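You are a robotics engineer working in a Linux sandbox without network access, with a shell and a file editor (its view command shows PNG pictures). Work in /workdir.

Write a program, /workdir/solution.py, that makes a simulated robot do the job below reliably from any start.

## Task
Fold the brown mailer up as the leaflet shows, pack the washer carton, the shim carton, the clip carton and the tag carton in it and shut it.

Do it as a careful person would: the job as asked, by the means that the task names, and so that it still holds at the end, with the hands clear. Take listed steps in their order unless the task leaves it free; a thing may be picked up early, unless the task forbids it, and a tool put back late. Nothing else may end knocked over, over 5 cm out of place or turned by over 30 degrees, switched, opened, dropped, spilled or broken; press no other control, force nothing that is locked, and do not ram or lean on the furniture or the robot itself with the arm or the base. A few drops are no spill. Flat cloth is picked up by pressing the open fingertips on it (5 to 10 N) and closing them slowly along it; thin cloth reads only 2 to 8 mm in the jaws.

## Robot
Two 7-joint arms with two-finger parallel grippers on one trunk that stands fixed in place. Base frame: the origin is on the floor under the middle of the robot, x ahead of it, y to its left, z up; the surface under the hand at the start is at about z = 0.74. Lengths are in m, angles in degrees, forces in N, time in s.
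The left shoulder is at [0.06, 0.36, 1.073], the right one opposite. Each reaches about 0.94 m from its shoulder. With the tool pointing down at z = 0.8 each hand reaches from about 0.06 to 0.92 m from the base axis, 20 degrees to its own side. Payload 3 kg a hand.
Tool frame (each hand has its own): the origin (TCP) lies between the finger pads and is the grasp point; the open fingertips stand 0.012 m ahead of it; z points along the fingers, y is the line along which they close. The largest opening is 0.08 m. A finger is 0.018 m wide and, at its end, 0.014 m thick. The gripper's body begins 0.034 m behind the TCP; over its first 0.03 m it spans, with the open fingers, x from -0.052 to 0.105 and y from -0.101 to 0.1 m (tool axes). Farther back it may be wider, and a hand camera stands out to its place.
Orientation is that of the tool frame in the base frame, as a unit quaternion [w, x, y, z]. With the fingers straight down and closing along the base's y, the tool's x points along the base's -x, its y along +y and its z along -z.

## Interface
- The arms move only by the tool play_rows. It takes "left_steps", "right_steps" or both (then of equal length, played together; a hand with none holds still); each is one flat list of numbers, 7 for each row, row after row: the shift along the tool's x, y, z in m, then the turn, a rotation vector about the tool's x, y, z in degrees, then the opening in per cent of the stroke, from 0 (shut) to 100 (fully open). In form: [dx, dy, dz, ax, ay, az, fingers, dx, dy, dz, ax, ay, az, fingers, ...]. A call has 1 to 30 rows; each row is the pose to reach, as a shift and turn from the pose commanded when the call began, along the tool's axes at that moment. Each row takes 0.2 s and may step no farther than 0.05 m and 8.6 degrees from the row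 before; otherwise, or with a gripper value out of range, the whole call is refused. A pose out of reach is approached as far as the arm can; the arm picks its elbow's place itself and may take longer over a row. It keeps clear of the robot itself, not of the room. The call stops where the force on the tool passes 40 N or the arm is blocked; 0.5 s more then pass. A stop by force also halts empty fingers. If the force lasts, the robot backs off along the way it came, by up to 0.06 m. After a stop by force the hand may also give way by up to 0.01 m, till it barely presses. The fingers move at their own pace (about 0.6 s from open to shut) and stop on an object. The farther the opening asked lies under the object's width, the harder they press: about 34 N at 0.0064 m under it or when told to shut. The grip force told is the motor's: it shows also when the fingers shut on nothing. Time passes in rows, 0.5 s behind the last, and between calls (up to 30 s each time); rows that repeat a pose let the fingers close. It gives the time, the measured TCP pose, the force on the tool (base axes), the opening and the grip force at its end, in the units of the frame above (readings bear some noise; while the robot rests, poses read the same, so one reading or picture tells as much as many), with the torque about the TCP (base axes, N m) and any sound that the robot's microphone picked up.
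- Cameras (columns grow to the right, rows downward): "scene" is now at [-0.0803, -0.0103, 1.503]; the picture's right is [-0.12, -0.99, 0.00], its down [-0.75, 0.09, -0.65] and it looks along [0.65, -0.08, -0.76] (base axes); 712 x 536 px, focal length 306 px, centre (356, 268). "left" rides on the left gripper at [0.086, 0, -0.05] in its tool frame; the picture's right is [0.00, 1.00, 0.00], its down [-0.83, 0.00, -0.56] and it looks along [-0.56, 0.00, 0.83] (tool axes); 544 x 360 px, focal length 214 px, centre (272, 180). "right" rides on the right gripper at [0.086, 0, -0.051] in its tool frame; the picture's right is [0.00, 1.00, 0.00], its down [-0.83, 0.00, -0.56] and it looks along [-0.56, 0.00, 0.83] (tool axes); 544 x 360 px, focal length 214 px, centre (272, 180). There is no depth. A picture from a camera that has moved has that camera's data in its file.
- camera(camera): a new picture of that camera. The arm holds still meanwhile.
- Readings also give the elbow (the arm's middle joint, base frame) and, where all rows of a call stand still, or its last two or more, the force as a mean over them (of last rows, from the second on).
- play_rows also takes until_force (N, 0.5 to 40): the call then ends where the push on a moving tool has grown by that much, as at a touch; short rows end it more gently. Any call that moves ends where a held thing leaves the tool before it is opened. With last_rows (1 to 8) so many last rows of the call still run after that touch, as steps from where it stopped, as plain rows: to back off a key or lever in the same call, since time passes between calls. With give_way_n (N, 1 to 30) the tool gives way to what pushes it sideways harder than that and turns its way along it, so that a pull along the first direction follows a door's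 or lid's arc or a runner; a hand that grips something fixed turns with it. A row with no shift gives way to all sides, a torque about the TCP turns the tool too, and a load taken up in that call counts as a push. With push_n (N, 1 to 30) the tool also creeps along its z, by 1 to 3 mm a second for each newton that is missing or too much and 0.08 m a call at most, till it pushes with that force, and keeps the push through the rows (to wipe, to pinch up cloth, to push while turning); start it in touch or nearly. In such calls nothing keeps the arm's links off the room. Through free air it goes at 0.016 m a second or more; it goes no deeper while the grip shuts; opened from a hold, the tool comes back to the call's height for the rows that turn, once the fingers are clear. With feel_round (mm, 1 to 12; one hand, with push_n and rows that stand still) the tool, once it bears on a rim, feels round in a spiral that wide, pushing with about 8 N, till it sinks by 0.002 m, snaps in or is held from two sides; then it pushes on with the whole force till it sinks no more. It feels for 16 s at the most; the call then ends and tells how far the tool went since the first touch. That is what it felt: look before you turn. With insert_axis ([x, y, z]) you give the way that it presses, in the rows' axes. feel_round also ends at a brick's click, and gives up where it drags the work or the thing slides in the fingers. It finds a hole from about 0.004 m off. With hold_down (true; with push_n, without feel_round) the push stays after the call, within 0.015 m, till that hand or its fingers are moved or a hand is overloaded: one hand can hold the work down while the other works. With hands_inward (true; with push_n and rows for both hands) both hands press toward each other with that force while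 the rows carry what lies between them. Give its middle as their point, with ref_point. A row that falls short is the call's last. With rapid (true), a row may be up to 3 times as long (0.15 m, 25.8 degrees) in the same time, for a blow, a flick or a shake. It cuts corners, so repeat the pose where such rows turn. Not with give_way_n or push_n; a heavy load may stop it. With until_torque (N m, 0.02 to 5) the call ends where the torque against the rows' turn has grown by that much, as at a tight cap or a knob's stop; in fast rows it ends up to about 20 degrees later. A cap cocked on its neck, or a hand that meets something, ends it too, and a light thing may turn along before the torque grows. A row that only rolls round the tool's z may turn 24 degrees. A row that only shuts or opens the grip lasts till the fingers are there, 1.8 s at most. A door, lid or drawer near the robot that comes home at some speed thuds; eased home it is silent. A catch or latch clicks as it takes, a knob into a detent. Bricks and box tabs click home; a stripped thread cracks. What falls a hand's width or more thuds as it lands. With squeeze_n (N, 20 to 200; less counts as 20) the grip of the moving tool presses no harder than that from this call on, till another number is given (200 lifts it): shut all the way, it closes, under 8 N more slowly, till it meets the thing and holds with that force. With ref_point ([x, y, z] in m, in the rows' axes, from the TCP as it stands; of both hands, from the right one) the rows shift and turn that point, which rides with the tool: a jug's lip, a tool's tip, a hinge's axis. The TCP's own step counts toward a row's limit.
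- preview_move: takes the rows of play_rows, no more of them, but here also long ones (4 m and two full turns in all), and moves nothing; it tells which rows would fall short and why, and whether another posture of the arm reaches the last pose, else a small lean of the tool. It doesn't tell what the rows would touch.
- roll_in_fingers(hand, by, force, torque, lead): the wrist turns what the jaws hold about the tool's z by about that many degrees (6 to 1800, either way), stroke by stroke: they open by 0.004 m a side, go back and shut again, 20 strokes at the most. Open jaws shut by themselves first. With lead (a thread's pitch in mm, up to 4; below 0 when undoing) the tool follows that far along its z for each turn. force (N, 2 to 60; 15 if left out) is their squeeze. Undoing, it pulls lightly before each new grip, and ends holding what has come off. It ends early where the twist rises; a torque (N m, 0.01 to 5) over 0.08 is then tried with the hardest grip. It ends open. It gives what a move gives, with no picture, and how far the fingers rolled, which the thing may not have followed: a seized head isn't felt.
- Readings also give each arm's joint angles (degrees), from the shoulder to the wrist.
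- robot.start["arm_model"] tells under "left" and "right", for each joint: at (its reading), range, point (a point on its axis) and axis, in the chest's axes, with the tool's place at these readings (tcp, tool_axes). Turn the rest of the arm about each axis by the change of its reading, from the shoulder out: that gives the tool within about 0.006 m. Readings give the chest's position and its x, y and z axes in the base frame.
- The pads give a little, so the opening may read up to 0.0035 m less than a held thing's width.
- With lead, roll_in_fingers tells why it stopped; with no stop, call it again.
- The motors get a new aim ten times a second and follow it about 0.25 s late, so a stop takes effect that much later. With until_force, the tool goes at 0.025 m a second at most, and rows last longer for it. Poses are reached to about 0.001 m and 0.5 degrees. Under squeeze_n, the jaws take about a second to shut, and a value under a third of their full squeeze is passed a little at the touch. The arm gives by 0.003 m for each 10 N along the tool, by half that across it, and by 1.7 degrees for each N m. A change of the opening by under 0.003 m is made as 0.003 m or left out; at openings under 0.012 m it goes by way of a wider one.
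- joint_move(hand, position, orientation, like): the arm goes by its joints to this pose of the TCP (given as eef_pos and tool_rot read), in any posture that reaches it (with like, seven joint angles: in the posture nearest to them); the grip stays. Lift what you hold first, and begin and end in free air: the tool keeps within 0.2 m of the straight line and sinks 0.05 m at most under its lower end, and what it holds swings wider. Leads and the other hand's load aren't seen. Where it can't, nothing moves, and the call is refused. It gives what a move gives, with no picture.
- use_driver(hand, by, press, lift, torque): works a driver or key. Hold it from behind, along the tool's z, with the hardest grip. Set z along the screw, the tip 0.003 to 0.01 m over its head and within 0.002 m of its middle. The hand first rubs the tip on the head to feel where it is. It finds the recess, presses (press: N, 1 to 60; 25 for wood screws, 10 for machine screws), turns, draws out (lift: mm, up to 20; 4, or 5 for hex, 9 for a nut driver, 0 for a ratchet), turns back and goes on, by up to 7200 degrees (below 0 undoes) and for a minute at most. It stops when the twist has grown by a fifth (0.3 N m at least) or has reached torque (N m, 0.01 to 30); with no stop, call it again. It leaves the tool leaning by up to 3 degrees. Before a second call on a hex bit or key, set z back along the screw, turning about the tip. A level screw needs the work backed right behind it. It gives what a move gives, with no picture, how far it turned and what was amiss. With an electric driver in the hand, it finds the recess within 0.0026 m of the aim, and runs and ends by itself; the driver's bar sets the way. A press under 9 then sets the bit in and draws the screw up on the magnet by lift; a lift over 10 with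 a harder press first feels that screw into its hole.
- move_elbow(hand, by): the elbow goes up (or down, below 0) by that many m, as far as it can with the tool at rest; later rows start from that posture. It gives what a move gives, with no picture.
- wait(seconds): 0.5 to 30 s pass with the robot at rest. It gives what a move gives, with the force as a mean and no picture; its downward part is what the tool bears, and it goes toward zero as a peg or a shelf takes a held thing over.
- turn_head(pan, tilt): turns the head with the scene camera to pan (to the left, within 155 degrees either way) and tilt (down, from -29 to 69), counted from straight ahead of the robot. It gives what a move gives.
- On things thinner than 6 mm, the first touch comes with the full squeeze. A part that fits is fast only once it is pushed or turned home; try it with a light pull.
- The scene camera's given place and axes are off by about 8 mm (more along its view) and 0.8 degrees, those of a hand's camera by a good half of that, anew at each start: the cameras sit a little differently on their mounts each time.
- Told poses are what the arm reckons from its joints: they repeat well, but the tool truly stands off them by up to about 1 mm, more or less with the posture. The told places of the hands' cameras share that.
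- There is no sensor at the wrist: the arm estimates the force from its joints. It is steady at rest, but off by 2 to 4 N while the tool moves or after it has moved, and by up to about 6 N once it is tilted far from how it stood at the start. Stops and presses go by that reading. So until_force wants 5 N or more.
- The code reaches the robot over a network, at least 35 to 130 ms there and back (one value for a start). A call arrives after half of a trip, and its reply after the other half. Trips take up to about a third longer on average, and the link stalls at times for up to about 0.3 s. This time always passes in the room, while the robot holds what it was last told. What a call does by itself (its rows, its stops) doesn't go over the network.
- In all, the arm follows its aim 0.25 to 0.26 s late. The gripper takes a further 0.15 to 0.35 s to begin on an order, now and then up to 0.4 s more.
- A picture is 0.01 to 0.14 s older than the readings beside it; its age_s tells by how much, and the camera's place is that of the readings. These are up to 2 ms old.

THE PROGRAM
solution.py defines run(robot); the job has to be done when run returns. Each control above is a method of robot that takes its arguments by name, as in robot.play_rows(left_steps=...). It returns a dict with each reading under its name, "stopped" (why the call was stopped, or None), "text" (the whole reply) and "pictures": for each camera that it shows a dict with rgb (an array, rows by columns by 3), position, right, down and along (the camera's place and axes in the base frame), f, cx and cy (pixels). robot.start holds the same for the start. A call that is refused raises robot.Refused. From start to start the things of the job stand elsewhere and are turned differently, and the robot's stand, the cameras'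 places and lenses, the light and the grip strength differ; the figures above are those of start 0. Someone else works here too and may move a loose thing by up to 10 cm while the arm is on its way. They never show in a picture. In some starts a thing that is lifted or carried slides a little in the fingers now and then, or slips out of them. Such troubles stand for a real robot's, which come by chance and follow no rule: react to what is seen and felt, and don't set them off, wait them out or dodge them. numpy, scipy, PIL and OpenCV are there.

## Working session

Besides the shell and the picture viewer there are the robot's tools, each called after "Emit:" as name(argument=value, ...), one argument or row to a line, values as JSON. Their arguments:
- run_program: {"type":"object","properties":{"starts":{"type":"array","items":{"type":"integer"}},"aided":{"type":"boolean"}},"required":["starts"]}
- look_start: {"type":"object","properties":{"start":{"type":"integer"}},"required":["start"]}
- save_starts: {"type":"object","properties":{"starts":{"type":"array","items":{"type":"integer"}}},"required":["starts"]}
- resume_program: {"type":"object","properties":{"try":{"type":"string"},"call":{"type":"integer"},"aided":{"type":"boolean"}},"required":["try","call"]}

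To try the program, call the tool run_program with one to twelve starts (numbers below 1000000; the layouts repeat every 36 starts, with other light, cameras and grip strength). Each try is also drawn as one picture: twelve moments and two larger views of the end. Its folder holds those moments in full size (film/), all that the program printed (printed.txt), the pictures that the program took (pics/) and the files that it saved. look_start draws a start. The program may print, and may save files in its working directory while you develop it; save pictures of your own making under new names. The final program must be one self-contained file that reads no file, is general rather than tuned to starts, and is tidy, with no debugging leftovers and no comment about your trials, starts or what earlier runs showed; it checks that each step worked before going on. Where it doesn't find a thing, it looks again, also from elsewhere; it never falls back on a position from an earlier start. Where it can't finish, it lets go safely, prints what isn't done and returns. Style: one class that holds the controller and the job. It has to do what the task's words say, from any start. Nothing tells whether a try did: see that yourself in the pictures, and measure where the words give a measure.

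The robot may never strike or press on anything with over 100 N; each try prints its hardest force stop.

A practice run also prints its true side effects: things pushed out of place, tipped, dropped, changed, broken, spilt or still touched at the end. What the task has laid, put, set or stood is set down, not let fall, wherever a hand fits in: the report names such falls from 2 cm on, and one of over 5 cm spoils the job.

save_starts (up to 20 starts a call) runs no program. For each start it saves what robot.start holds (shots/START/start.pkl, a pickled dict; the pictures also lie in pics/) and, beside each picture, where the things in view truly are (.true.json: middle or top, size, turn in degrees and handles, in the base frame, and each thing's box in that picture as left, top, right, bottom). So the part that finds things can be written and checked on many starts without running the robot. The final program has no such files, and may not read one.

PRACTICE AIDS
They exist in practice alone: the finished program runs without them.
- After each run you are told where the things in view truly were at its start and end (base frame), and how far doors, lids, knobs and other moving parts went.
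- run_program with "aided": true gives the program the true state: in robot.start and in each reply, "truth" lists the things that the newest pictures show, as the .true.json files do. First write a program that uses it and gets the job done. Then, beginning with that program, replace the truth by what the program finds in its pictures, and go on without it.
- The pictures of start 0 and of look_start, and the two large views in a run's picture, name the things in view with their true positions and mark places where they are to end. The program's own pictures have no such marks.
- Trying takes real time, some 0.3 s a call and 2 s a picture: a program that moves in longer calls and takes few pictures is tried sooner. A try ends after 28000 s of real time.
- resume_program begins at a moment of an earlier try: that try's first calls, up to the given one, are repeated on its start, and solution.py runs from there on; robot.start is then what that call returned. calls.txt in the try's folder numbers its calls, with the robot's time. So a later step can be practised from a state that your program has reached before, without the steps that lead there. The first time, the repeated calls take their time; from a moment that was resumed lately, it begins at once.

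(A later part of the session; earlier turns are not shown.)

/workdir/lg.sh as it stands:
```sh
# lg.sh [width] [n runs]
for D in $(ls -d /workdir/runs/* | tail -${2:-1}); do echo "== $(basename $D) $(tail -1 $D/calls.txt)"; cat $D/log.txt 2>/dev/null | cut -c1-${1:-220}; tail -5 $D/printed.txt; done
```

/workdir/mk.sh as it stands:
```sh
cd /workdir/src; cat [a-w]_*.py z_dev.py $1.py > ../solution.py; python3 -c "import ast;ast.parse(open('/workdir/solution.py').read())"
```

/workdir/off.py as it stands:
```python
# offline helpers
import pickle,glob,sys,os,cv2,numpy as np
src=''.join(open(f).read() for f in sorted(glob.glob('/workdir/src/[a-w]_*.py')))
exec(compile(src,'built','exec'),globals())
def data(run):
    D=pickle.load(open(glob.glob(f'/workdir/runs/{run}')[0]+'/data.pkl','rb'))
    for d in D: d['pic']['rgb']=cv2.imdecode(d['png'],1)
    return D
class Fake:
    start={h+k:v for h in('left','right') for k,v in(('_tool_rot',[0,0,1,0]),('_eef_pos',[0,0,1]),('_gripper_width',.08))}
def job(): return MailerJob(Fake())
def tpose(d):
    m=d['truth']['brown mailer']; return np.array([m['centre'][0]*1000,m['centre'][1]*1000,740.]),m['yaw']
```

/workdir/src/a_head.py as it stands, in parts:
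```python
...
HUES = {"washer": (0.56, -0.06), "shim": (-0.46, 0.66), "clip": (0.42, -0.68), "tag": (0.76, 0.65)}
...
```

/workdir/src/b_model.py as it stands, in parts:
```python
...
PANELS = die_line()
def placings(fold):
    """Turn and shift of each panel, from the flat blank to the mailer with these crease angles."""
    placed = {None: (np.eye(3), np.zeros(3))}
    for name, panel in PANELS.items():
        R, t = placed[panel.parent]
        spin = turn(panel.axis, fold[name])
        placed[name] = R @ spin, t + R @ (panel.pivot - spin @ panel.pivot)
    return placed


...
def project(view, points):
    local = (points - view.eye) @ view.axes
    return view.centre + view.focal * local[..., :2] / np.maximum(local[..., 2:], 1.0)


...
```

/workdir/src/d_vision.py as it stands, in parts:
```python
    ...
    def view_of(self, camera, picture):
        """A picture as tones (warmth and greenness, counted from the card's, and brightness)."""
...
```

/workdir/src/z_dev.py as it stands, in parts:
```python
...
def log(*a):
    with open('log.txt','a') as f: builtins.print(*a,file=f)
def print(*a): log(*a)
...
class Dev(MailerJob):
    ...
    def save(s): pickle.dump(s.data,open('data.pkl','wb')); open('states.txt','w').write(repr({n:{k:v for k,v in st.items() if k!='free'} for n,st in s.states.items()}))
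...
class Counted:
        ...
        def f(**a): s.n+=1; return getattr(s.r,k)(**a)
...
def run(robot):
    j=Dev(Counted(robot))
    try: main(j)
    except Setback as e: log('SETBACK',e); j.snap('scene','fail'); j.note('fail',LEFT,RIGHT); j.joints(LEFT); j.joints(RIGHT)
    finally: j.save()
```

Emit:
run_program(
  starts=[1,12],
  aided=true,
)

```text
start 1: the program crashed; ended at 55 s after 38 calls; force stops 0; side effects: none; picture: runs/051_start1/film.png
truly, at the start (base frame, m): brown mailer middle [0.471, -0.068, 0.741], turned -81.0 degrees; washer carton middle [0.541, 0.259, 0.749], turned -9.0 degrees; brown mailer inside top [0.475, -0.067, 0.743], turned -81.0 degrees; shim carton middle [0.729, 0.132, 0.749], turned 34.0 degrees; clip carton middle [0.507, -0.363, 0.749], turned 49.0 degrees; tag carton middle [0.604, -0.283, 0.749], turned 141.0 degrees; brown mailer right inner wall middle [0.503, -0.264, 0.741], turned to 0.0 degrees (shut 90.0, open 0.0); brown mailer right wall top middle [0.497, -0.23, 0.741], turned to 0.0 degrees (shut 90.0, open 0.0); brown mailer right outer wall middle [0.492, -0.196, 0.741], turned to -0.0 degrees (shut 90.0, open 0.0); knurled nut middle [0.488, -0.465, 0.749], turned -90.0 degrees; brown mailer right back ear middle [0.579, -0.173, 0.741], turned to 0.0 degrees (shut 90.0, open 0.0); brown mailer right front ear middle [0.402, -0.201, 0.741], turned to -0.0 degrees (shut 90.0, open 0.0); brown mailer left inner wall middle [0.44, 0.129, 0.741], turned to 0.0 degrees (shut 90.0, open 0.0); clamp strap middle [0.563, -0.5, 0.746], turned -90.0 degrees; heel block middle [0.648, -0.47, 0.75], turned -90.0 degrees; brown mailer left wall top middle [0.446, 0.095, 0.741], turned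 to 0.0 degrees (shut 90.0, open 0.0)
truly, at the end (base frame, m): brown mailer middle [0.471, -0.068, 0.741], turned -81.0 degrees; washer carton middle [0.541, 0.259, 0.749], turned -9.0 degrees; brown mailer inside top [0.475, -0.067, 0.743], turned -81.0 degrees; shim carton middle [0.729, 0.132, 0.749], turned 34.0 degrees; clip carton middle [0.507, -0.363, 0.749], turned 49.0 degrees; tag carton middle [0.661, -0.282, 0.749], turned 180.0 degrees; brown mailer right front ear middle [0.402, -0.201, 0.741], turned to -0.0 degrees (shut 90.0, open 0.0); brown mailer left back ear middle [0.54, 0.066, 0.741], turned to 0.0 degrees (shut 90.0, open 0.0); brown mailer right wall top middle [0.497, -0.23, 0.741], turned to 0.0 degrees (shut 90.0, open 0.0); brown mailer left wall top middle [0.446, 0.095, 0.741], turned to 0.0 degrees (shut 90.0, open 0.0); brown mailer right inner wall middle [0.503, -0.264, 0.741], turned to 0.0 degrees (shut 90.0, open 0.0); brown mailer left inner wall middle [0.44, 0.129, 0.741], turned to 0.0 degrees (shut 90.0, open 0.0); brown mailer right outer wall middle [0.492, -0.196, 0.741], turned to -0.0 degrees (shut 90.0, open 0.0); brown mailer left outer wall middle [0.451, 0.061, 0.741], turned to -0.0 degrees (shut 90.0, open 0.0); brown mailer left lid wing middle [0.632, 0.07, 0.741], turned to 0.0 degrees (shut 90.0, open 0.0); brown mailer front wall middle [0.382, -0.082, 0.741], turned to 0.0 degrees (shut 90.0, open 0.0)
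truly, parts that move: brown mailer right inner wall turns from 90 (shut) to 0 (open) degrees: 0 at the start, 0 to 0 on the way, 0 at the end; brown mailer right wall top turns from 90 (shut) to 0 (open) degrees: 0 at the start, 0 to 0 on the way, 0 at the end; brown mailer right outer wall turns from 90 (shut) to 0 (open) degrees: -0 at the start, -0 to -0 on the way, -0 at the end; brown mailer right back ear turns from 90 (shut) to 0 (open) degrees: 0 at the start, 0 to 0 on the way, 0 at the end; brown mailer right front ear turns from 90 (shut) to 0 (open) degrees: -0 at the start, -0 to -0 on the way, -0 at the end; brown mailer left inner wall turns from 90 (shut) to 0 (open) degrees: 0 at the start, 0 to 0 on the way, 0 at the end; brown mailer left wall top turns from 90 (shut) to 0 (open) degrees: 0 at the start, 0 to 0 on the way, 0 at the end; brown mailer right lid wing turns from 90 (shut) to 0 (open) degrees: 0 at the start, 0 to 0 on the way, 0 at the end
Traceback (most recent call last):
  File "solution.py", line 1289, in run
    try: main(j)
         ~~~~^^^
  File "solution.py", line 1292, in main
    def main(j): j.work()
                 ~~~~~~^^
  File "solution.py", line 1173, in work
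    self.bring_blank()
    ~~~~~~~~~~~~~~~~^^
  File "solution.py", line 1146, in bring_blank
    self.slide_blank(target, -90.0)
    ~~~~~~~~~~~~~~~~^^^^^^^^^^^^^^^
  File "solution.py", line 1273, in g
    s.calls0=s.ncalls(); r=f(s,*a,**k); arg=[x for x in a if isinstance(x,(str,int))]
                           ~^^^^^^^^^^
  File "solution.py", line 635, in slide_blank
    if self.locate([self.look(hand) for hand in HAND.values()]) > 5:
       ~~~~~~~~~~~^^^^^^^^^^^^^^^^^^^^^^^^^^^^^^^^^^^^^^^^^^^^^
  File "solution.py", line 471, in locate
    if sum(self.fit_mailer(views, set(flat + self.locked), reaches=(10, 5, 3, 2))) < 35:
           ~~~~~~~~~~~~~~~^^^^^^^^^^^^^^^^^^^^^^^^^^^^^^^^^^^^^^^^^^^^^^^^^^^^^^^
  File "solution.py", line 1264, in fit_mailer
    n=super().fit_mailer(*a,**k); log(f"   fit {n} {s.err()}"); return n
  File "solution.py", line 451, in fit_mailer
    pairs = [self.outline_edges(view, reach, panels) for view in seen(guess)]
             ~~~~~~~~~~~~~~~~~~^^^^^^^^^^^^^^^^^^^^^
  File "solution.py", line 416, in outline_edges
    points, out = silhouette(self.local(view.eye), self.fold, panels)
                  ~~~~~~~~~~^^^^^^^^^^^^^^^^^^^^^^^^^^^^^^^^^^^^^^^^^
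  File "solution.py", line 206, in silhouette
    points, out = map(np.concatenate, zip(*(contour(name, eye, placed) for name in panels)))
                                      ~~~^^^^^^^^^^^^^^^^^^^^^^^^^^^^^^^^^^^^^^^^^^^^^^^^^^
  File "solution.py", line 206, in <genexpr>
    points, out = map(np.concatenate, zip(*(contour(name, eye, placed) for name in panels)))
                                            ~~~~~~~^^^^^^^^^^^^^^^^^^^
  File "solution.py", line 195, in contour
    points, cuts, faces = RIMS[name]
                          ~~~~^^^^^^
KeyError: None

start 12: the program crashed; ended at 59 s after 38 calls; force stops 0; side effects: none; picture: runs/051_start12/film.png
truly, at the start (base frame, m): brown mailer middle [0.6, 0.134, 0.741], turned -138.0 degrees; washer carton middle [0.493, 0.353, 0.749], turned -142.0 degrees; brown mailer inside top [0.603, 0.131, 0.743], turned -138.0 degrees; shim carton middle [0.636, 0.397, 0.749], turned -179.0 degrees; clip carton middle [0.782, -0.192, 0.749], turned -172.0 degrees; tag carton middle [0.65, -0.228, 0.749], turned 39.0 degrees; brown mailer left front ear middle [0.63, 0.281, 0.741], turned to -0.0 degrees (shut 90.0, open 0.0); brown mailer right back ear middle [0.57, -0.014, 0.741], turned to 0.0 degrees (shut 90.0, open 0.0); brown mailer right lid wing middle [0.639, -0.074, 0.741], turned to 0.0 degrees (shut 90.0, open 0.0); brown mailer right inner wall middle [0.452, 0.0, 0.741], turned to 0.0 degrees (shut 90.0, open 0.0); brown mailer front wall middle [0.54, 0.201, 0.741], turned to 0.0 degrees (shut 90.0, open 0.0); brown mailer right wall top middle [0.478, 0.023, 0.741], turned to 0.0 degrees (shut 90.0, open 0.0); brown mailer right outer wall middle [0.504, 0.046,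 0.741], turned to -0.0 degrees (shut 90.0, open 0.0); brown mailer left outer wall middle [0.697, 0.221, 0.741], turned to -0.0 degrees (shut 90.0, open 0.0); brown mailer left wall top middle [0.723, 0.244, 0.741], turned to 0.0 degrees (shut 90.0, open 0.0); knurled nut middle [0.538, -0.315, 0.749], turned -90.0 degrees
truly, at the end (base frame, m): brown mailer middle [0.6, 0.134, 0.741], turned -138.0 degrees; washer carton middle [0.732, 0.369, 0.749], turned -180.0 degrees; brown mailer inside top [0.603, 0.131, 0.743], turned -138.0 degrees; shim carton middle [0.636, 0.397, 0.749], turned -179.0 degrees; clip carton middle [0.782, -0.192, 0.749], turned -172.0 degrees; tag carton middle [0.65, -0.228, 0.749], turned 39.0 degrees; brown mailer right back ear middle [0.57, -0.014, 0.741], turned to 0.0 degrees (shut 90.0, open 0.0); brown mailer left front ear middle [0.63, 0.281, 0.741], turned to -0.0 degrees (shut 90.0, open 0.0); brown mailer left wall top middle [0.723, 0.244, 0.741], turned to 0.0 degrees (shut 90.0, open 0.0); brown mailer right wall top middle [0.478, 0.023, 0.741], turned to 0.0 degrees (shut 90.0, open 0.0); brown mailer left inner wall middle [0.748, 0.267, 0.741], turned to 0.0 degrees (shut 90.0, open 0.0); brown mailer right inner wall middle [0.452, 0.0, 0.741], turned to 0.0 degrees (shut 90.0, open 0.0); brown mailer left outer wall middle [0.697, 0.221, 0.741], turned to -0.0 degrees (shut 90.0, open 0.0); brown mailer right outer wall middle [0.504, 0.046, 0.741], turned to -0.0 degrees (shut 90.0, open 0.0); brown mailer right lid wing middle [0.639, -0.074, 0.741], turned to 0.0 degrees (shut 90.0, open 0.0); brown mailer back wall middle [0.661, 0.066, 0.741], turned to -0.0 degrees (shut 90.0, open 0.0)
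truly, parts that move: brown mailer left front ear turns from 90 (shut) to 0 (open) degrees: -0 at the start, -0 to -0 on the way, -0 at the end; brown mailer right back ear turns from 90 (shut) to 0 (open) degrees: 0 at the start, 0 to 0 on the way, 0 at the end; brown mailer right lid wing turns from 90 (shut) to 0 (open) degrees: 0 at the start, 0 to 0 on the way, 0 at the end; brown mailer right inner wall turns from 90 (shut) to 0 (open) degrees: 0 at the start, 0 to 0 on the way, 0 at the end; brown mailer front wall turns from 90 (shut) to 0 (open) degrees: 0 at the start, 0 to 0 on the way, 0 at the end; brown mailer right wall top turns from 90 (shut) to 0 (open) degrees: 0 at the start, 0 to 0 on the way, 0 at the end; brown mailer right outer wall turns from 90 (shut) to 0 (open) degrees: -0 at the start, -0 to -0 on the way, -0 at the end; brown mailer left outer wall turns from 90 (shut) to 0 (open) degrees: -0 at the start, -0 to -0 on the way, -0 at the end
Traceback (most recent call last):
  File "solution.py", line 1289, in run
    try: main(j)
         ~~~~^^^
  File "solution.py", line 1292, in main
    def main(j): j.work()
                 ~~~~~~^^
  File "solution.py", line 1173, in work
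    self.bring_blank()
    ~~~~~~~~~~~~~~~~^^
  File "solution.py", line 1146, in bring_blank
    self.slide_blank(target, -90.0)
    ~~~~~~~~~~~~~~~~^^^^^^^^^^^^^^^
  File "solution.py", line 1273, in g
    s.calls0=s.ncalls(); r=f(s,*a,**k); arg=[x for x in a if isinstance(x,(str,int))]
                           ~^^^^^^^^^^
  File "solution.py", line 635, in slide_blank
    if self.locate([self.look(hand) for hand in HAND.values()]) > 5:
       ~~~~~~~~~~~^^^^^^^^^^^^^^^^^^^^^^^^^^^^^^^^^^^^^^^^^^^^^
  File "solution.py", line 471, in locate
    if sum(self.fit_mailer(views, set(flat + self.locked), reaches=(10, 5, 3, 2))) < 35:
           ~~~~~~~~~~~~~~~^^^^^^^^^^^^^^^^^^^^^^^^^^^^^^^^^^^^^^^^^^^^^^^^^^^^^^^
  File "solution.py", line 1264, in fit_mailer
    n=super().fit_mailer(*a,**k); log(f"   fit {n} {s.err()}"); return n
  File "solution.py", line 451, in fit_mailer
    pairs = [self.outline_edges(view, reach, panels) for view in seen(guess)]
             ~~~~~~~~~~~~~~~~~~^^^^^^^^^^^^^^^^^^^^^
  File "solution.py", line 416, in outline_edges
    points, out = silhouette(self.local(view.eye), self.fold, panels)
                  ~~~~~~~~~~^^^^^^^^^^^^^^^^^^^^^^^^^^^^^^^^^^^^^^^^^
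  File "solution.py", line 206, in silhouette
    points, out = map(np.concatenate, zip(*(contour(name, eye, placed) for name in panels)))
                                      ~~~^^^^^^^^^^^^^^^^^^^^^^^^^^^^^^^^^^^^^^^^^^^^^^^^^^
  File "solution.py", line 206, in <genexpr>
    points, out = map(np.concatenate, zip(*(contour(name, eye, placed) for name in panels)))
                                            ~~~~~~~^^^^^^^^^^^^^^^^^^^
  File "solution.py", line 195, in contour
    points, cuts, faces = RIMS[name]
                          ~~~~^^^^^^
KeyError: None
```

```bash
cd /workdir; sh lg.sh 200 2
```

```text
== 051_start1 38 54.9 s camera
   fit [267, 264, 277, 192, 271, 277, 157] err[-0.4, 1.0] -0.1
30 #21 survey[]->None | m[0, -1, 1] 0 t0 
   spot tag 0.92 [2.1 1. ] 0
46 #31 park['tag']->None c[241, 154, 9] 81 t0 | m[0, -1, 1] 0 t0 
                                            ~~~~~~~^^^^^^^^^^^^^^^^^^^
  File "solution.py", line 195, in contour
    points, cuts, faces = RIMS[name]
                          ~~~~^^^^^^
KeyError: None
== 051_start12 38 59.2 s camera
   fit [302, 284, 297, 135, 277, 296, 136] err[1.1, 0.7] -0.2
31 #21 survey[]->None | m[-1, -1, 1] 0 t0 
   spot washer 0.94 [0.8 0.2] -1
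48 #31 park['washer']->None c[-256, -88, 9] -42 t0 | m[-1, -1, 1] 0 t0 
                                            ~~~~~~~^^^^^^^^^^^^^^^^^^^
  File "solution.py", line 195, in contour
    points, cuts, faces = RIMS[name]
                          ~~~~^^^^^^
KeyError: None
```

```bash
cd /workdir && python3 - <<'E'
p='/workdir/src/b_model.py'; s=open(p).read()
s=s.replace('''    placed = {None: (np.eye(3), np.zeros(3))}
    for name, panel in PANELS.items():
        R, t = placed[panel.parent]''','''    placed = {}
    for name, panel in PANELS.items():
        R, t = placed.get(panel.parent, (np.eye(3), np.zeros(3)))''')
open(p,'w').write(s)
p='/workdir/src/z_dev.py'; s=open(p).read()
s=s.replace("    finally: j.save()","    except Exception: import traceback; log('CRASH',traceback.format_exc()[-500:])\n    finally: j.save()")
s=s.replace("log('SETBACK',e);","import traceback; log('SETBACK',e,[f.name for f in traceback.extract_tb(e.__traceback__) if f.name!='g'][2:],'#',j.robot.n);")
open(p,'w').write(s)
E
sh mk.sh x2; sed -i 's/; tail -5 $D\/printed.txt//' lg.sh
cat > lint.py <<'E'
# crude undefined-name / unknown-attribute check
import ast,builtins,sys
t=ast.parse(open(sys.argv[1] if len(sys.argv)>1 else 'solution.py').read())
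st={n.id for n in ast.walk(t) if isinstance(n,ast.Name) and not isinstance(n.ctx,ast.Load)}|{n.name for n in ast.walk(t) if isinstance(n,(ast.FunctionDef,ast.ClassDef,ast.ExceptHandler))}|{n.arg for n in ast.walk(t) if isinstance(n,ast.arg)}|{(a.asname or a.name) for n in ast.walk(t) if isinstance(n,(ast.Import,ast.ImportFrom)) for a in n.names}
ld={n.id for n in ast.walk(t) if isinstance(n,ast.Name) and isinstance(n.ctx,ast.Load)}
print('undefined',ld-st-set(dir(builtins)))
at=[n for n in ast.walk(t) if isinstance(n,ast.Attribute)]
print('attrs',{n.attr for n in at if isinstance(n.value,ast.Name) and n.value.id=='self' and isinstance(n.ctx,ast.Load)}-st-{n.attr for n in at if not isinstance(n.ctx,ast.Load)})
if len(sys.argv)>1: print('unused',st-ld-{n.attr for n in at})
E
python3 lint.py
```

```text
undefined set()
attrs set()
```

Emit:
run_program(
  starts=[1,12],
  aided=true,
)

```text
start 1: the program ran to its end; ended at 60 s after 41 calls; force stops 1, the hardest at 40 N; side effects: none; picture: runs/052_start1/film.png
truly, at the start (base frame, m): brown mailer middle [0.471, -0.068, 0.741], turned -81.0 degrees; washer carton middle [0.541, 0.259, 0.749], turned -9.0 degrees; brown mailer inside top [0.475, -0.067, 0.743], turned -81.0 degrees; shim carton middle [0.729, 0.132, 0.749], turned 34.0 degrees; clip carton middle [0.507, -0.363, 0.749], turned 49.0 degrees; tag carton middle [0.604, -0.283, 0.749], turned 141.0 degrees; brown mailer right inner wall middle [0.503, -0.264, 0.741], turned to 0.0 degrees (shut 90.0, open 0.0); brown mailer right wall top middle [0.497, -0.23, 0.741], turned to 0.0 degrees (shut 90.0, open 0.0); brown mailer right outer wall middle [0.492, -0.196, 0.741], turned to -0.0 degrees (shut 90.0, open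 0.0); knurled nut middle [0.488, -0.465, 0.749], turned -90.0 degrees; brown mailer right back ear middle [0.579, -0.173, 0.741], turned to 0.0 degrees (shut 90.0, open 0.0); brown mailer right front ear middle [0.402, -0.201, 0.741], turned to -0.0 degrees (shut 90.0, open 0.0); brown mailer left inner wall middle [0.44, 0.129, 0.741], turned to 0.0 degrees (shut 90.0, open 0.0); clamp strap middle [0.563, -0.5, 0.746], turned -90.0 degrees; heel block middle [0.648, -0.47, 0.75], turned -90.0 degrees; brown mailer left wall top middle [0.446, 0.095, 0.741], turned to 0.0 degrees (shut 90.0, open 0.0)
truly, at the end (base frame, m): brown mailer middle [0.471, -0.068, 0.741], turned -81.0 degrees; washer carton middle [0.541, 0.259, 0.749], turned -9.0 degrees; brown mailer inside top [0.475, -0.067, 0.743], turned -81.0 degrees; shim carton middle [0.729, 0.132, 0.749], turned 34.0 degrees; clip carton middle [0.507, -0.363, 0.749], turned 49.0 degrees; tag carton middle [0.659, -0.281, 0.749], turned 180.0 degrees; brown mailer left back ear middle [0.54, 0.066, 0.741], turned to 0.0 degrees (shut 90.0, open 0.0); brown mailer right front ear middle [0.402, -0.201, 0.741], turned to -0.0 degrees (shut 90.0, open 0.0); brown mailer left wall top middle [0.446, 0.095, 0.741], turned to 0.0 degrees (shut 90.0, open 0.0); brown mailer left inner wall middle [0.44, 0.129, 0.741], turned to 0.0 degrees (shut 90.0, open 0.0); brown mailer right wall top middle [0.497, -0.23, 0.741], turned to 0.0 degrees (shut 90.0, open 0.0); brown mailer right inner wall middle [0.503, -0.264, 0.741], turned to 0.0 degrees (shut 90.0, open 0.0); brown mailer left outer wall middle [0.451, 0.061, 0.741], turned to -0.0 degrees (shut 90.0, open 0.0); brown mailer right outer wall middle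 [0.492, -0.196, 0.741], turned to -0.0 degrees (shut 90.0, open 0.0); brown mailer left lid wing middle [0.632, 0.07, 0.741], turned to 0.0 degrees (shut 90.0, open 0.0); brown mailer back wall middle [0.561, -0.053, 0.741], turned to -0.0 degrees (shut 90.0, open 0.0)
truly, parts that move: brown mailer right inner wall turns from 90 (shut) to 0 (open) degrees: 0 at the start, 0 to 0 on the way, 0 at the end; brown mailer right wall top turns from 90 (shut) to 0 (open) degrees: 0 at the start, 0 to 0 on the way, 0 at the end; brown mailer right outer wall turns from 90 (shut) to 0 (open) degrees: -0 at the start, -0 to -0 on the way, -0 at the end; brown mailer right back ear turns from 90 (shut) to 0 (open) degrees: 0 at the start, 0 to 0 on the way, 0 at the end; brown mailer right front ear turns from 90 (shut) to 0 (open) degrees: -0 at the start, -0 to -0 on the way, -0 at the end; brown mailer left inner wall turns from 90 (shut) to 0 (open) degrees: 0 at the start, 0 to 0 on the way, 0 at the end; brown mailer left wall top turns from 90 (shut) to 0 (open) degrees: 0 at the start, 0 to 0 on the way, 0 at the end; brown mailer right lid wing turns from 90 (shut) to 0 (open) degrees: 0 at the start, 0 to 0 on the way, 0 at the end

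start 12: the program ran to its end; ended at 226 s after 148 calls; force stops 0; side effects: none; picture: runs/052_start12/film.png
truly, at the start (base frame, m): brown mailer middle [0.6, 0.134, 0.741], turned -138.0 degrees; washer carton middle [0.493, 0.353, 0.749], turned -142.0 degrees; brown mailer inside top [0.603, 0.131, 0.743], turned -138.0 degrees; shim carton middle [0.636, 0.397, 0.749], turned -179.0 degrees; clip carton middle [0.782, -0.192, 0.749], turned -172.0 degrees; tag carton middle [0.65, -0.228, 0.749], turned 39.0 degrees; brown mailer left front ear middle [0.63, 0.281, 0.741], turned to -0.0 degrees (shut 90.0, open 0.0); brown mailer right back ear middle [0.57, -0.014, 0.741], turned to 0.0 degrees (shut 90.0, open 0.0); brown mailer right lid wing middle [0.639, -0.074, 0.741], turned to 0.0 degrees (shut 90.0, open 0.0); brown mailer right inner wall middle [0.452, 0.0, 0.741], turned to 0.0 degrees (shut 90.0, open 0.0); brown mailer front wall middle [0.54, 0.201, 0.741], turned to 0.0 degrees (shut 90.0, open 0.0); brown mailer right wall top middle [0.478, 0.023, 0.741], turned to 0.0 degrees (shut 90.0, open 0.0); brown mailer right outer wall middle [0.504, 0.046, 0.741], turned to -0.0 degrees (shut 90.0, open 0.0); brown mailer left outer wall middle [0.697, 0.221, 0.741], turned to -0.0 degrees (shut 90.0, open 0.0); brown mailer left wall top middle [0.723, 0.244, 0.741], turned to 0.0 degrees (shut 90.0, open 0.0); knurled nut middle [0.538, -0.315, 0.749], turned -90.0 degrees
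truly, at the end (base frame, m): brown mailer middle [0.493, 0.1, 0.742], turned -91.0 degrees; washer carton middle [0.732, 0.368, 0.749], turned -180.0 degrees; brown mailer inside top [0.497, 0.1, 0.743], turned -91.0 degrees; shim carton middle [0.712, 0.302, 0.749], turned -180.0 degrees; clip carton middle [0.782, -0.192, 0.749], turned -172.0 degrees; tag carton middle [0.713, -0.119, 0.749], turned 0.0 degrees; brown mailer left lid wing middle [0.675, 0.207, 0.742], turned to 0.0 degrees (shut 90.0, open 0.0); brown mailer left back ear middle [0.585, 0.219, 0.742], turned to 0.0 degrees (shut 90.0, open 0.0); brown mailer lid middle [0.673, 0.096, 0.742], turned to 0.0 degrees (shut 90.0, open 0.0); brown mailer tuck flap middle [0.758, 0.095, 0.742], turned to -0.0 degrees (shut 90.0, open 0.0); brown mailer left inner wall middle [0.497, 0.299, 0.742], turned to 0.0 degrees (shut 90.0, open 0.0); brown mailer left wall top middle [0.496, 0.265, 0.742], turned to 0.0 degrees (shut 90.0, open 0.0); brown mailer left outer wall middle [0.496, 0.23, 0.742], turned to 0.0 degrees (shut 90.0, open 0.0); brown mailer back wall middle [0.584, 0.098, 0.742], turned to -0.0 degrees (shut 90.0, open 0.0); leaflet middle [0.961, 0.125, 0.873], turned -79.0 degrees; brown mailer left front ear middle [0.406, 0.223, 0.742], turned to 0.0 degrees (shut 90.0, open 0.0)
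truly, parts that move: brown mailer left front ear turns from 90 (shut) to 0 (open) degrees: -0 at the start, -0 to -0 on the way, 0 at the end; brown mailer right back ear turns from 90 (shut) to 0 (open) degrees: 0 at the start, 0 to 0.2 on the way, 0 at the end; brown mailer right lid wing turns from 90 (shut) to 0 (open) degrees: 0 at the start, 0 to 0 on the way, 0 at the end; brown mailer right inner wall turns from 90 (shut) to 0 (open) degrees: 0 at the start, 0 to 0 on the way, 0 at the end; brown mailer front wall turns from 90 (shut) to 0 (open) degrees: 0 at the start, 0 to 0 on the way, -0 at the end; brown mailer right wall top turns from 90 (shut) to 0 (open) degrees: 0 at the start, 0 to 0 on the way, 0 at the end; brown mailer right outer wall turns from 90 (shut) to 0 (open) degrees: -0 at the start, -0 to -0 on the way, -0 at the end; brown mailer left outer wall turns from 90 (shut) to 0 (open) degrees: -0 at the start, -0 to -0 on the way, 0 at the end
```

```bash
cd /workdir; sh lg.sh 200 2
```

```text
== 052_start1 41 60.2 s camera
   fit [267, 261, 278, 188, 269, 277, 145] err[-0.5, 0.9] -0.1
31 #21 survey[]->None | m[1, -1, 1] 0 t0 
   spot tag 0.91 [1.7 0.8] 0
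47 #31 park['tag']->None c[240, 152, 9] 81 t0 | m[1, -1, 1] 0 t0 
   fit [52, 56] err[-1.0, 1.9] -0.2
   note 60: {'stopped in row 10 (left hand)': 'the force on the tool passed its limit at 40 N (the readings are from after the stop); the commanded pose is now the measured one'}
SETBACK stopped in row 10 (left hand): the force on the tool passed its limit at 40 N (the readings are from after the stop); the commanded pose is now the measured one ['work', 'bring_blank', 'slide_
60 fail l:[-172.0, 79.0, 0.0] g2.9 F[1, 2, 1] r:[172.1, -78.4, 23.4] g0.0 F[1, 1, 0] | m[1, -1, 1] 0 t0 
    j left [30, 32, -1, 130, 2, 18, 35]
    j right [16, 16, 0, 158, -2, 7, 9]
== 052_start12 148 226.4 s camera
   fit [302, 284, 297, 136, 276, 293, 145] err[1.1, 0.8] -0.2
33 #21 survey[]->None | m[-1, -1, 1] 0 t0 
   spot washer 0.94 [0.5 0.3] -1
50 #31 park['washer']->None c[-255, -87, 9] -42 t0 | m[-1, -1, 1] 0 t0 
   fit [98, 50] err[0.1, 1.0] -0.0
   fit [157, 83] err[-0.5, -0.5] -0.2
85 #50 slide_blank[]->None | m[0, 1, 2] 0 t0 
   spot tag 0.91 [ 0.5 -0.2] 0
104 #63 park['tag']->None c[215, 225, 9] -89 t0 | m[0, 1, 2] 0 t0 
   spot shim 0.69 [-0.3 -3. ] -1
   spot shim 0.93 [ 1.4 -0.8] -1
117 #71 park['shim']->None c[-299, 137, 9] -88 t0 | m[0, 1, 2] 0 t0 
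   spot shim 0.00
   spot shim 0.95 [ 0.4 -1. ] -1
125 #77 park['shim']->None c[-299, 137, 9] -88 t0 | m[0, 1, 2] 0 t0 
   spot shim 0.49 [ -2.8 -24.6] -10
   spot shim 0.92 [ 1.4 -1.4] -1
134 #83 park['shim']->None c[-299, 137, 9] -88 t0 | m[0, 1, 2] 0 t0 
   spot shim 0.47 [ -2.5 -25.6] -9
   spot shim 0.92 [ 1.  -0.6] 0
142 #89 park['shim']->None c[-299, 137, 9] -88 t0 | m[0, 1, 2] 0 t0 
   spot shim 0.44 [ -1.6 -27.8] -5
   spot shim 0.94 [ 0.9 -1. ] -1
151 #95 park['shim']->None c[-299, 137, 9] -88 t0 | m[0, 1, 2] 0 t0 
   spot shim 0.64 [-0.5 -0.1] 0
   spot shim 0.94 [ 1.5 -1.2] -1
159 #101 park['shim']->None c[-299, 137, 9] -88 t0 | m[0, 1, 2] 0 t0 
   spot shim 0.63 [  4.4 -18.2] 34
   spot shim 0.92 [ 0.6 -0.7] 0
168 #107 park['shim']->None c[-299, 137, 9] -88 t0 | m[0, 1, 2] 0 t0 
   spot shim 0.46 [ -2.4 -27.4] -8
   spot shim 0.94 [ 1.5 -1. ] -1
176 #113 park['shim']->None c[-299, 137, 9] -88 t0 | m[0, 1, 2] 0 t0 
   spot shim 0.63 [  4.3 -18.1] 34
   spot shim 0.94 [ 0.2 -0.8] -1
184 #119 park['shim']->None c[-299, 137, 9] -88 t0 | m[0, 1, 2] 0 t0 
   spot shim 0.00
   spot shim 0.94 [ 1.5 -1.1] -1
193 #125 park['shim']->None c[-299, 137, 9] -88 t0 | m[0, 1, 2] 0 t0 
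   spot shim 0.63 [  4.5 -18.6] 33
   spot shim 0.92 [ 0.5 -0.7] 0
201 #131 park['shim']->None c[-299, 137, 9] -88 t0 | m[0, 1, 2] 0 t0 
   spot shim 0.45 [ -0.4 -28. ] -2
   spot shim 0.92 [ 1.  -0.9] -1
210 #137 park['shim']->None c[-299, 137, 9] -88 t0 | m[0, 1, 2] 0 t0 
   spot shim 0.95 [-0.3 -2.1] 0
226 #147 park['shim']->None c[-206, 215, 9] -89 t0 | m[0, 1, 2] 0 t0 
SETBACK the cartons cannot be cleared out of the way ['work', 'bring_blank', 'clear_away'] # 147
226 fail l:[-205.2, 215.4, 80.8] g70.0 F[0, 0, 0] r:[502.4, -102.2, 298.3] g70.6 F[1, 0, 1] | m[0, 1, 2] 0 t0 
    j left [-40, 54, 53, 100, -53, 55, -55]
    j right [-6, -41, -1, 159, -1, 62, -7]
```

```bash
cd /workdir; tail -8 runs/052_start1/calls.txt | cut -c1-250; python3 - <<'E'
from off import *
D=[d for d in data('052_start12') if d['tag'].startswith('pick_up')]
rows=[]
for d in (D[1],D[2],D[3],D[4]):
    j=job(); j.tint[d['cam']]=d['tint']; v=j.view_of(d['cam'],d['pic']); t=v.tones
    own=(np.linalg.norm(t[...,:2]-HUES['shim'],axis=2)<.3)|(np.linalg.norm(t[...,:2]-HUES['tag'],axis=2)<.3)
    im=d['pic']['rgb'][...,::-1].copy(); m=im.copy(); m[own]=(255,0,255); rows.append(np.vstack([im[60:,120:-120],m[60:,120:-120]]))
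    x,y=project(v,np.array(d['truth']['shim carton']['centre'])*1000).astype(int)
    if d['cam']=='left': print(np.round(t[y,x-55:x-30:2],2).tolist())
cv2.imwrite('m1.png',np.hstack(rows))
E
```

```text
34 53.4 s joint_move
35 54.9 s joint_move
36 56.5 s play_rows
37 56.5 s camera
38 56.6 s camera
39 57.6 s play_rows
40 60.1 s play_rows
41 60.2 s camera
[[-0.7200000286102295, -0.05000000074505806, 4.449999809265137], [-0.6899999976158142, -0.09000000357627869, 4.449999809265137], [-0.6899999976158142, -0.09000000357627869, 4.46999979019165], [-0.7099999785423279, -0.09000000357627869, 4.429999828338623], [-0.6899999976158142, -0.029999999329447746, 4.420000076293945], [-0.6899999976158142, -0.019999999552965164, 4.369999885559082], [-0.6000000238418579, 0.20999999344348907, 4.409999847412109], [-0.4300000071525574, 0.38999998569488525, 4.769999980926514], [-0.4000000059604645, 0.3700000047683716, 4.789999961853027], [-0.36000001430511475, 0.1599999964237213, 4.880000114440918], [-0.3499999940395355, -0.07000000029802322, 5.309999942779541], [-0.3400000035762787, -0.07999999821186066, 5.300000190734863], [-0.3400000035762787, -0.07999999821186066, 5.300000190734863]]
[[-0.6899999976158142, -0.05000000074505806, 4.46999979019165], [-0.6899999976158142, -0.07999999821186066, 4.46999979019165], [-0.7099999785423279, -0.09000000357627869, 4.429999828338623], [-0.6899999976158142, -0.07000000029802322, 4.420000076293945], [-0.6899999976158142, -0.07999999821186066, 4.420000076293945], [-0.6800000071525574, -0.07000000029802322, 4.389999866485596], [-0.6499999761581421, 0.07000000029802322, 4.340000152587891], [-0.4699999988079071, 0.3199999928474426, 4.670000076293945], [-0.4099999964237213, 0.3400000035762787, 4.789999961853027], [-0.3700000047683716, 0.23999999463558197, 4.78000020980835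], [-0.36000001430511475, -0.029999999329447746, 5.309999942779541], [-0.3400000035762787, -0.07999999821186066, 5.289999961853027], [-0.3400000035762787, -0.10000000149011612, 5.300000190734863]]
[[-0.699999988079071, -0.09000000357627869, 4.449999809265137], [-0.6899999976158142, -0.07000000029802322, 4.449999809265137], [-0.699999988079071, -0.05999999865889549, 4.420000076293945], [-0.699999988079071, -0.05999999865889549, 4.409999847412109], [-0.6800000071525574, -0.05000000074505806, 4.400000095367432], [-0.6700000166893005, -0.05000000074505806, 4.369999885559082], [-0.6499999761581421, 0.09000000357627869, 4.349999904632568], [-0.47999998927116394, 0.33000001311302185, 4.710000038146973], [-0.4000000059604645, 0.3400000035762787, 4.760000228881836], [-0.36000001430511475, 0.2199999988079071, 4.78000020980835], [-0.3499999940395355, -0.05000000074505806, 5.28000020980835], [-0.3400000035762787, -0.07999999821186066, 5.28000020980835], [-0.3400000035762787, -0.07999999821186066, 5.28000020980835]]
```

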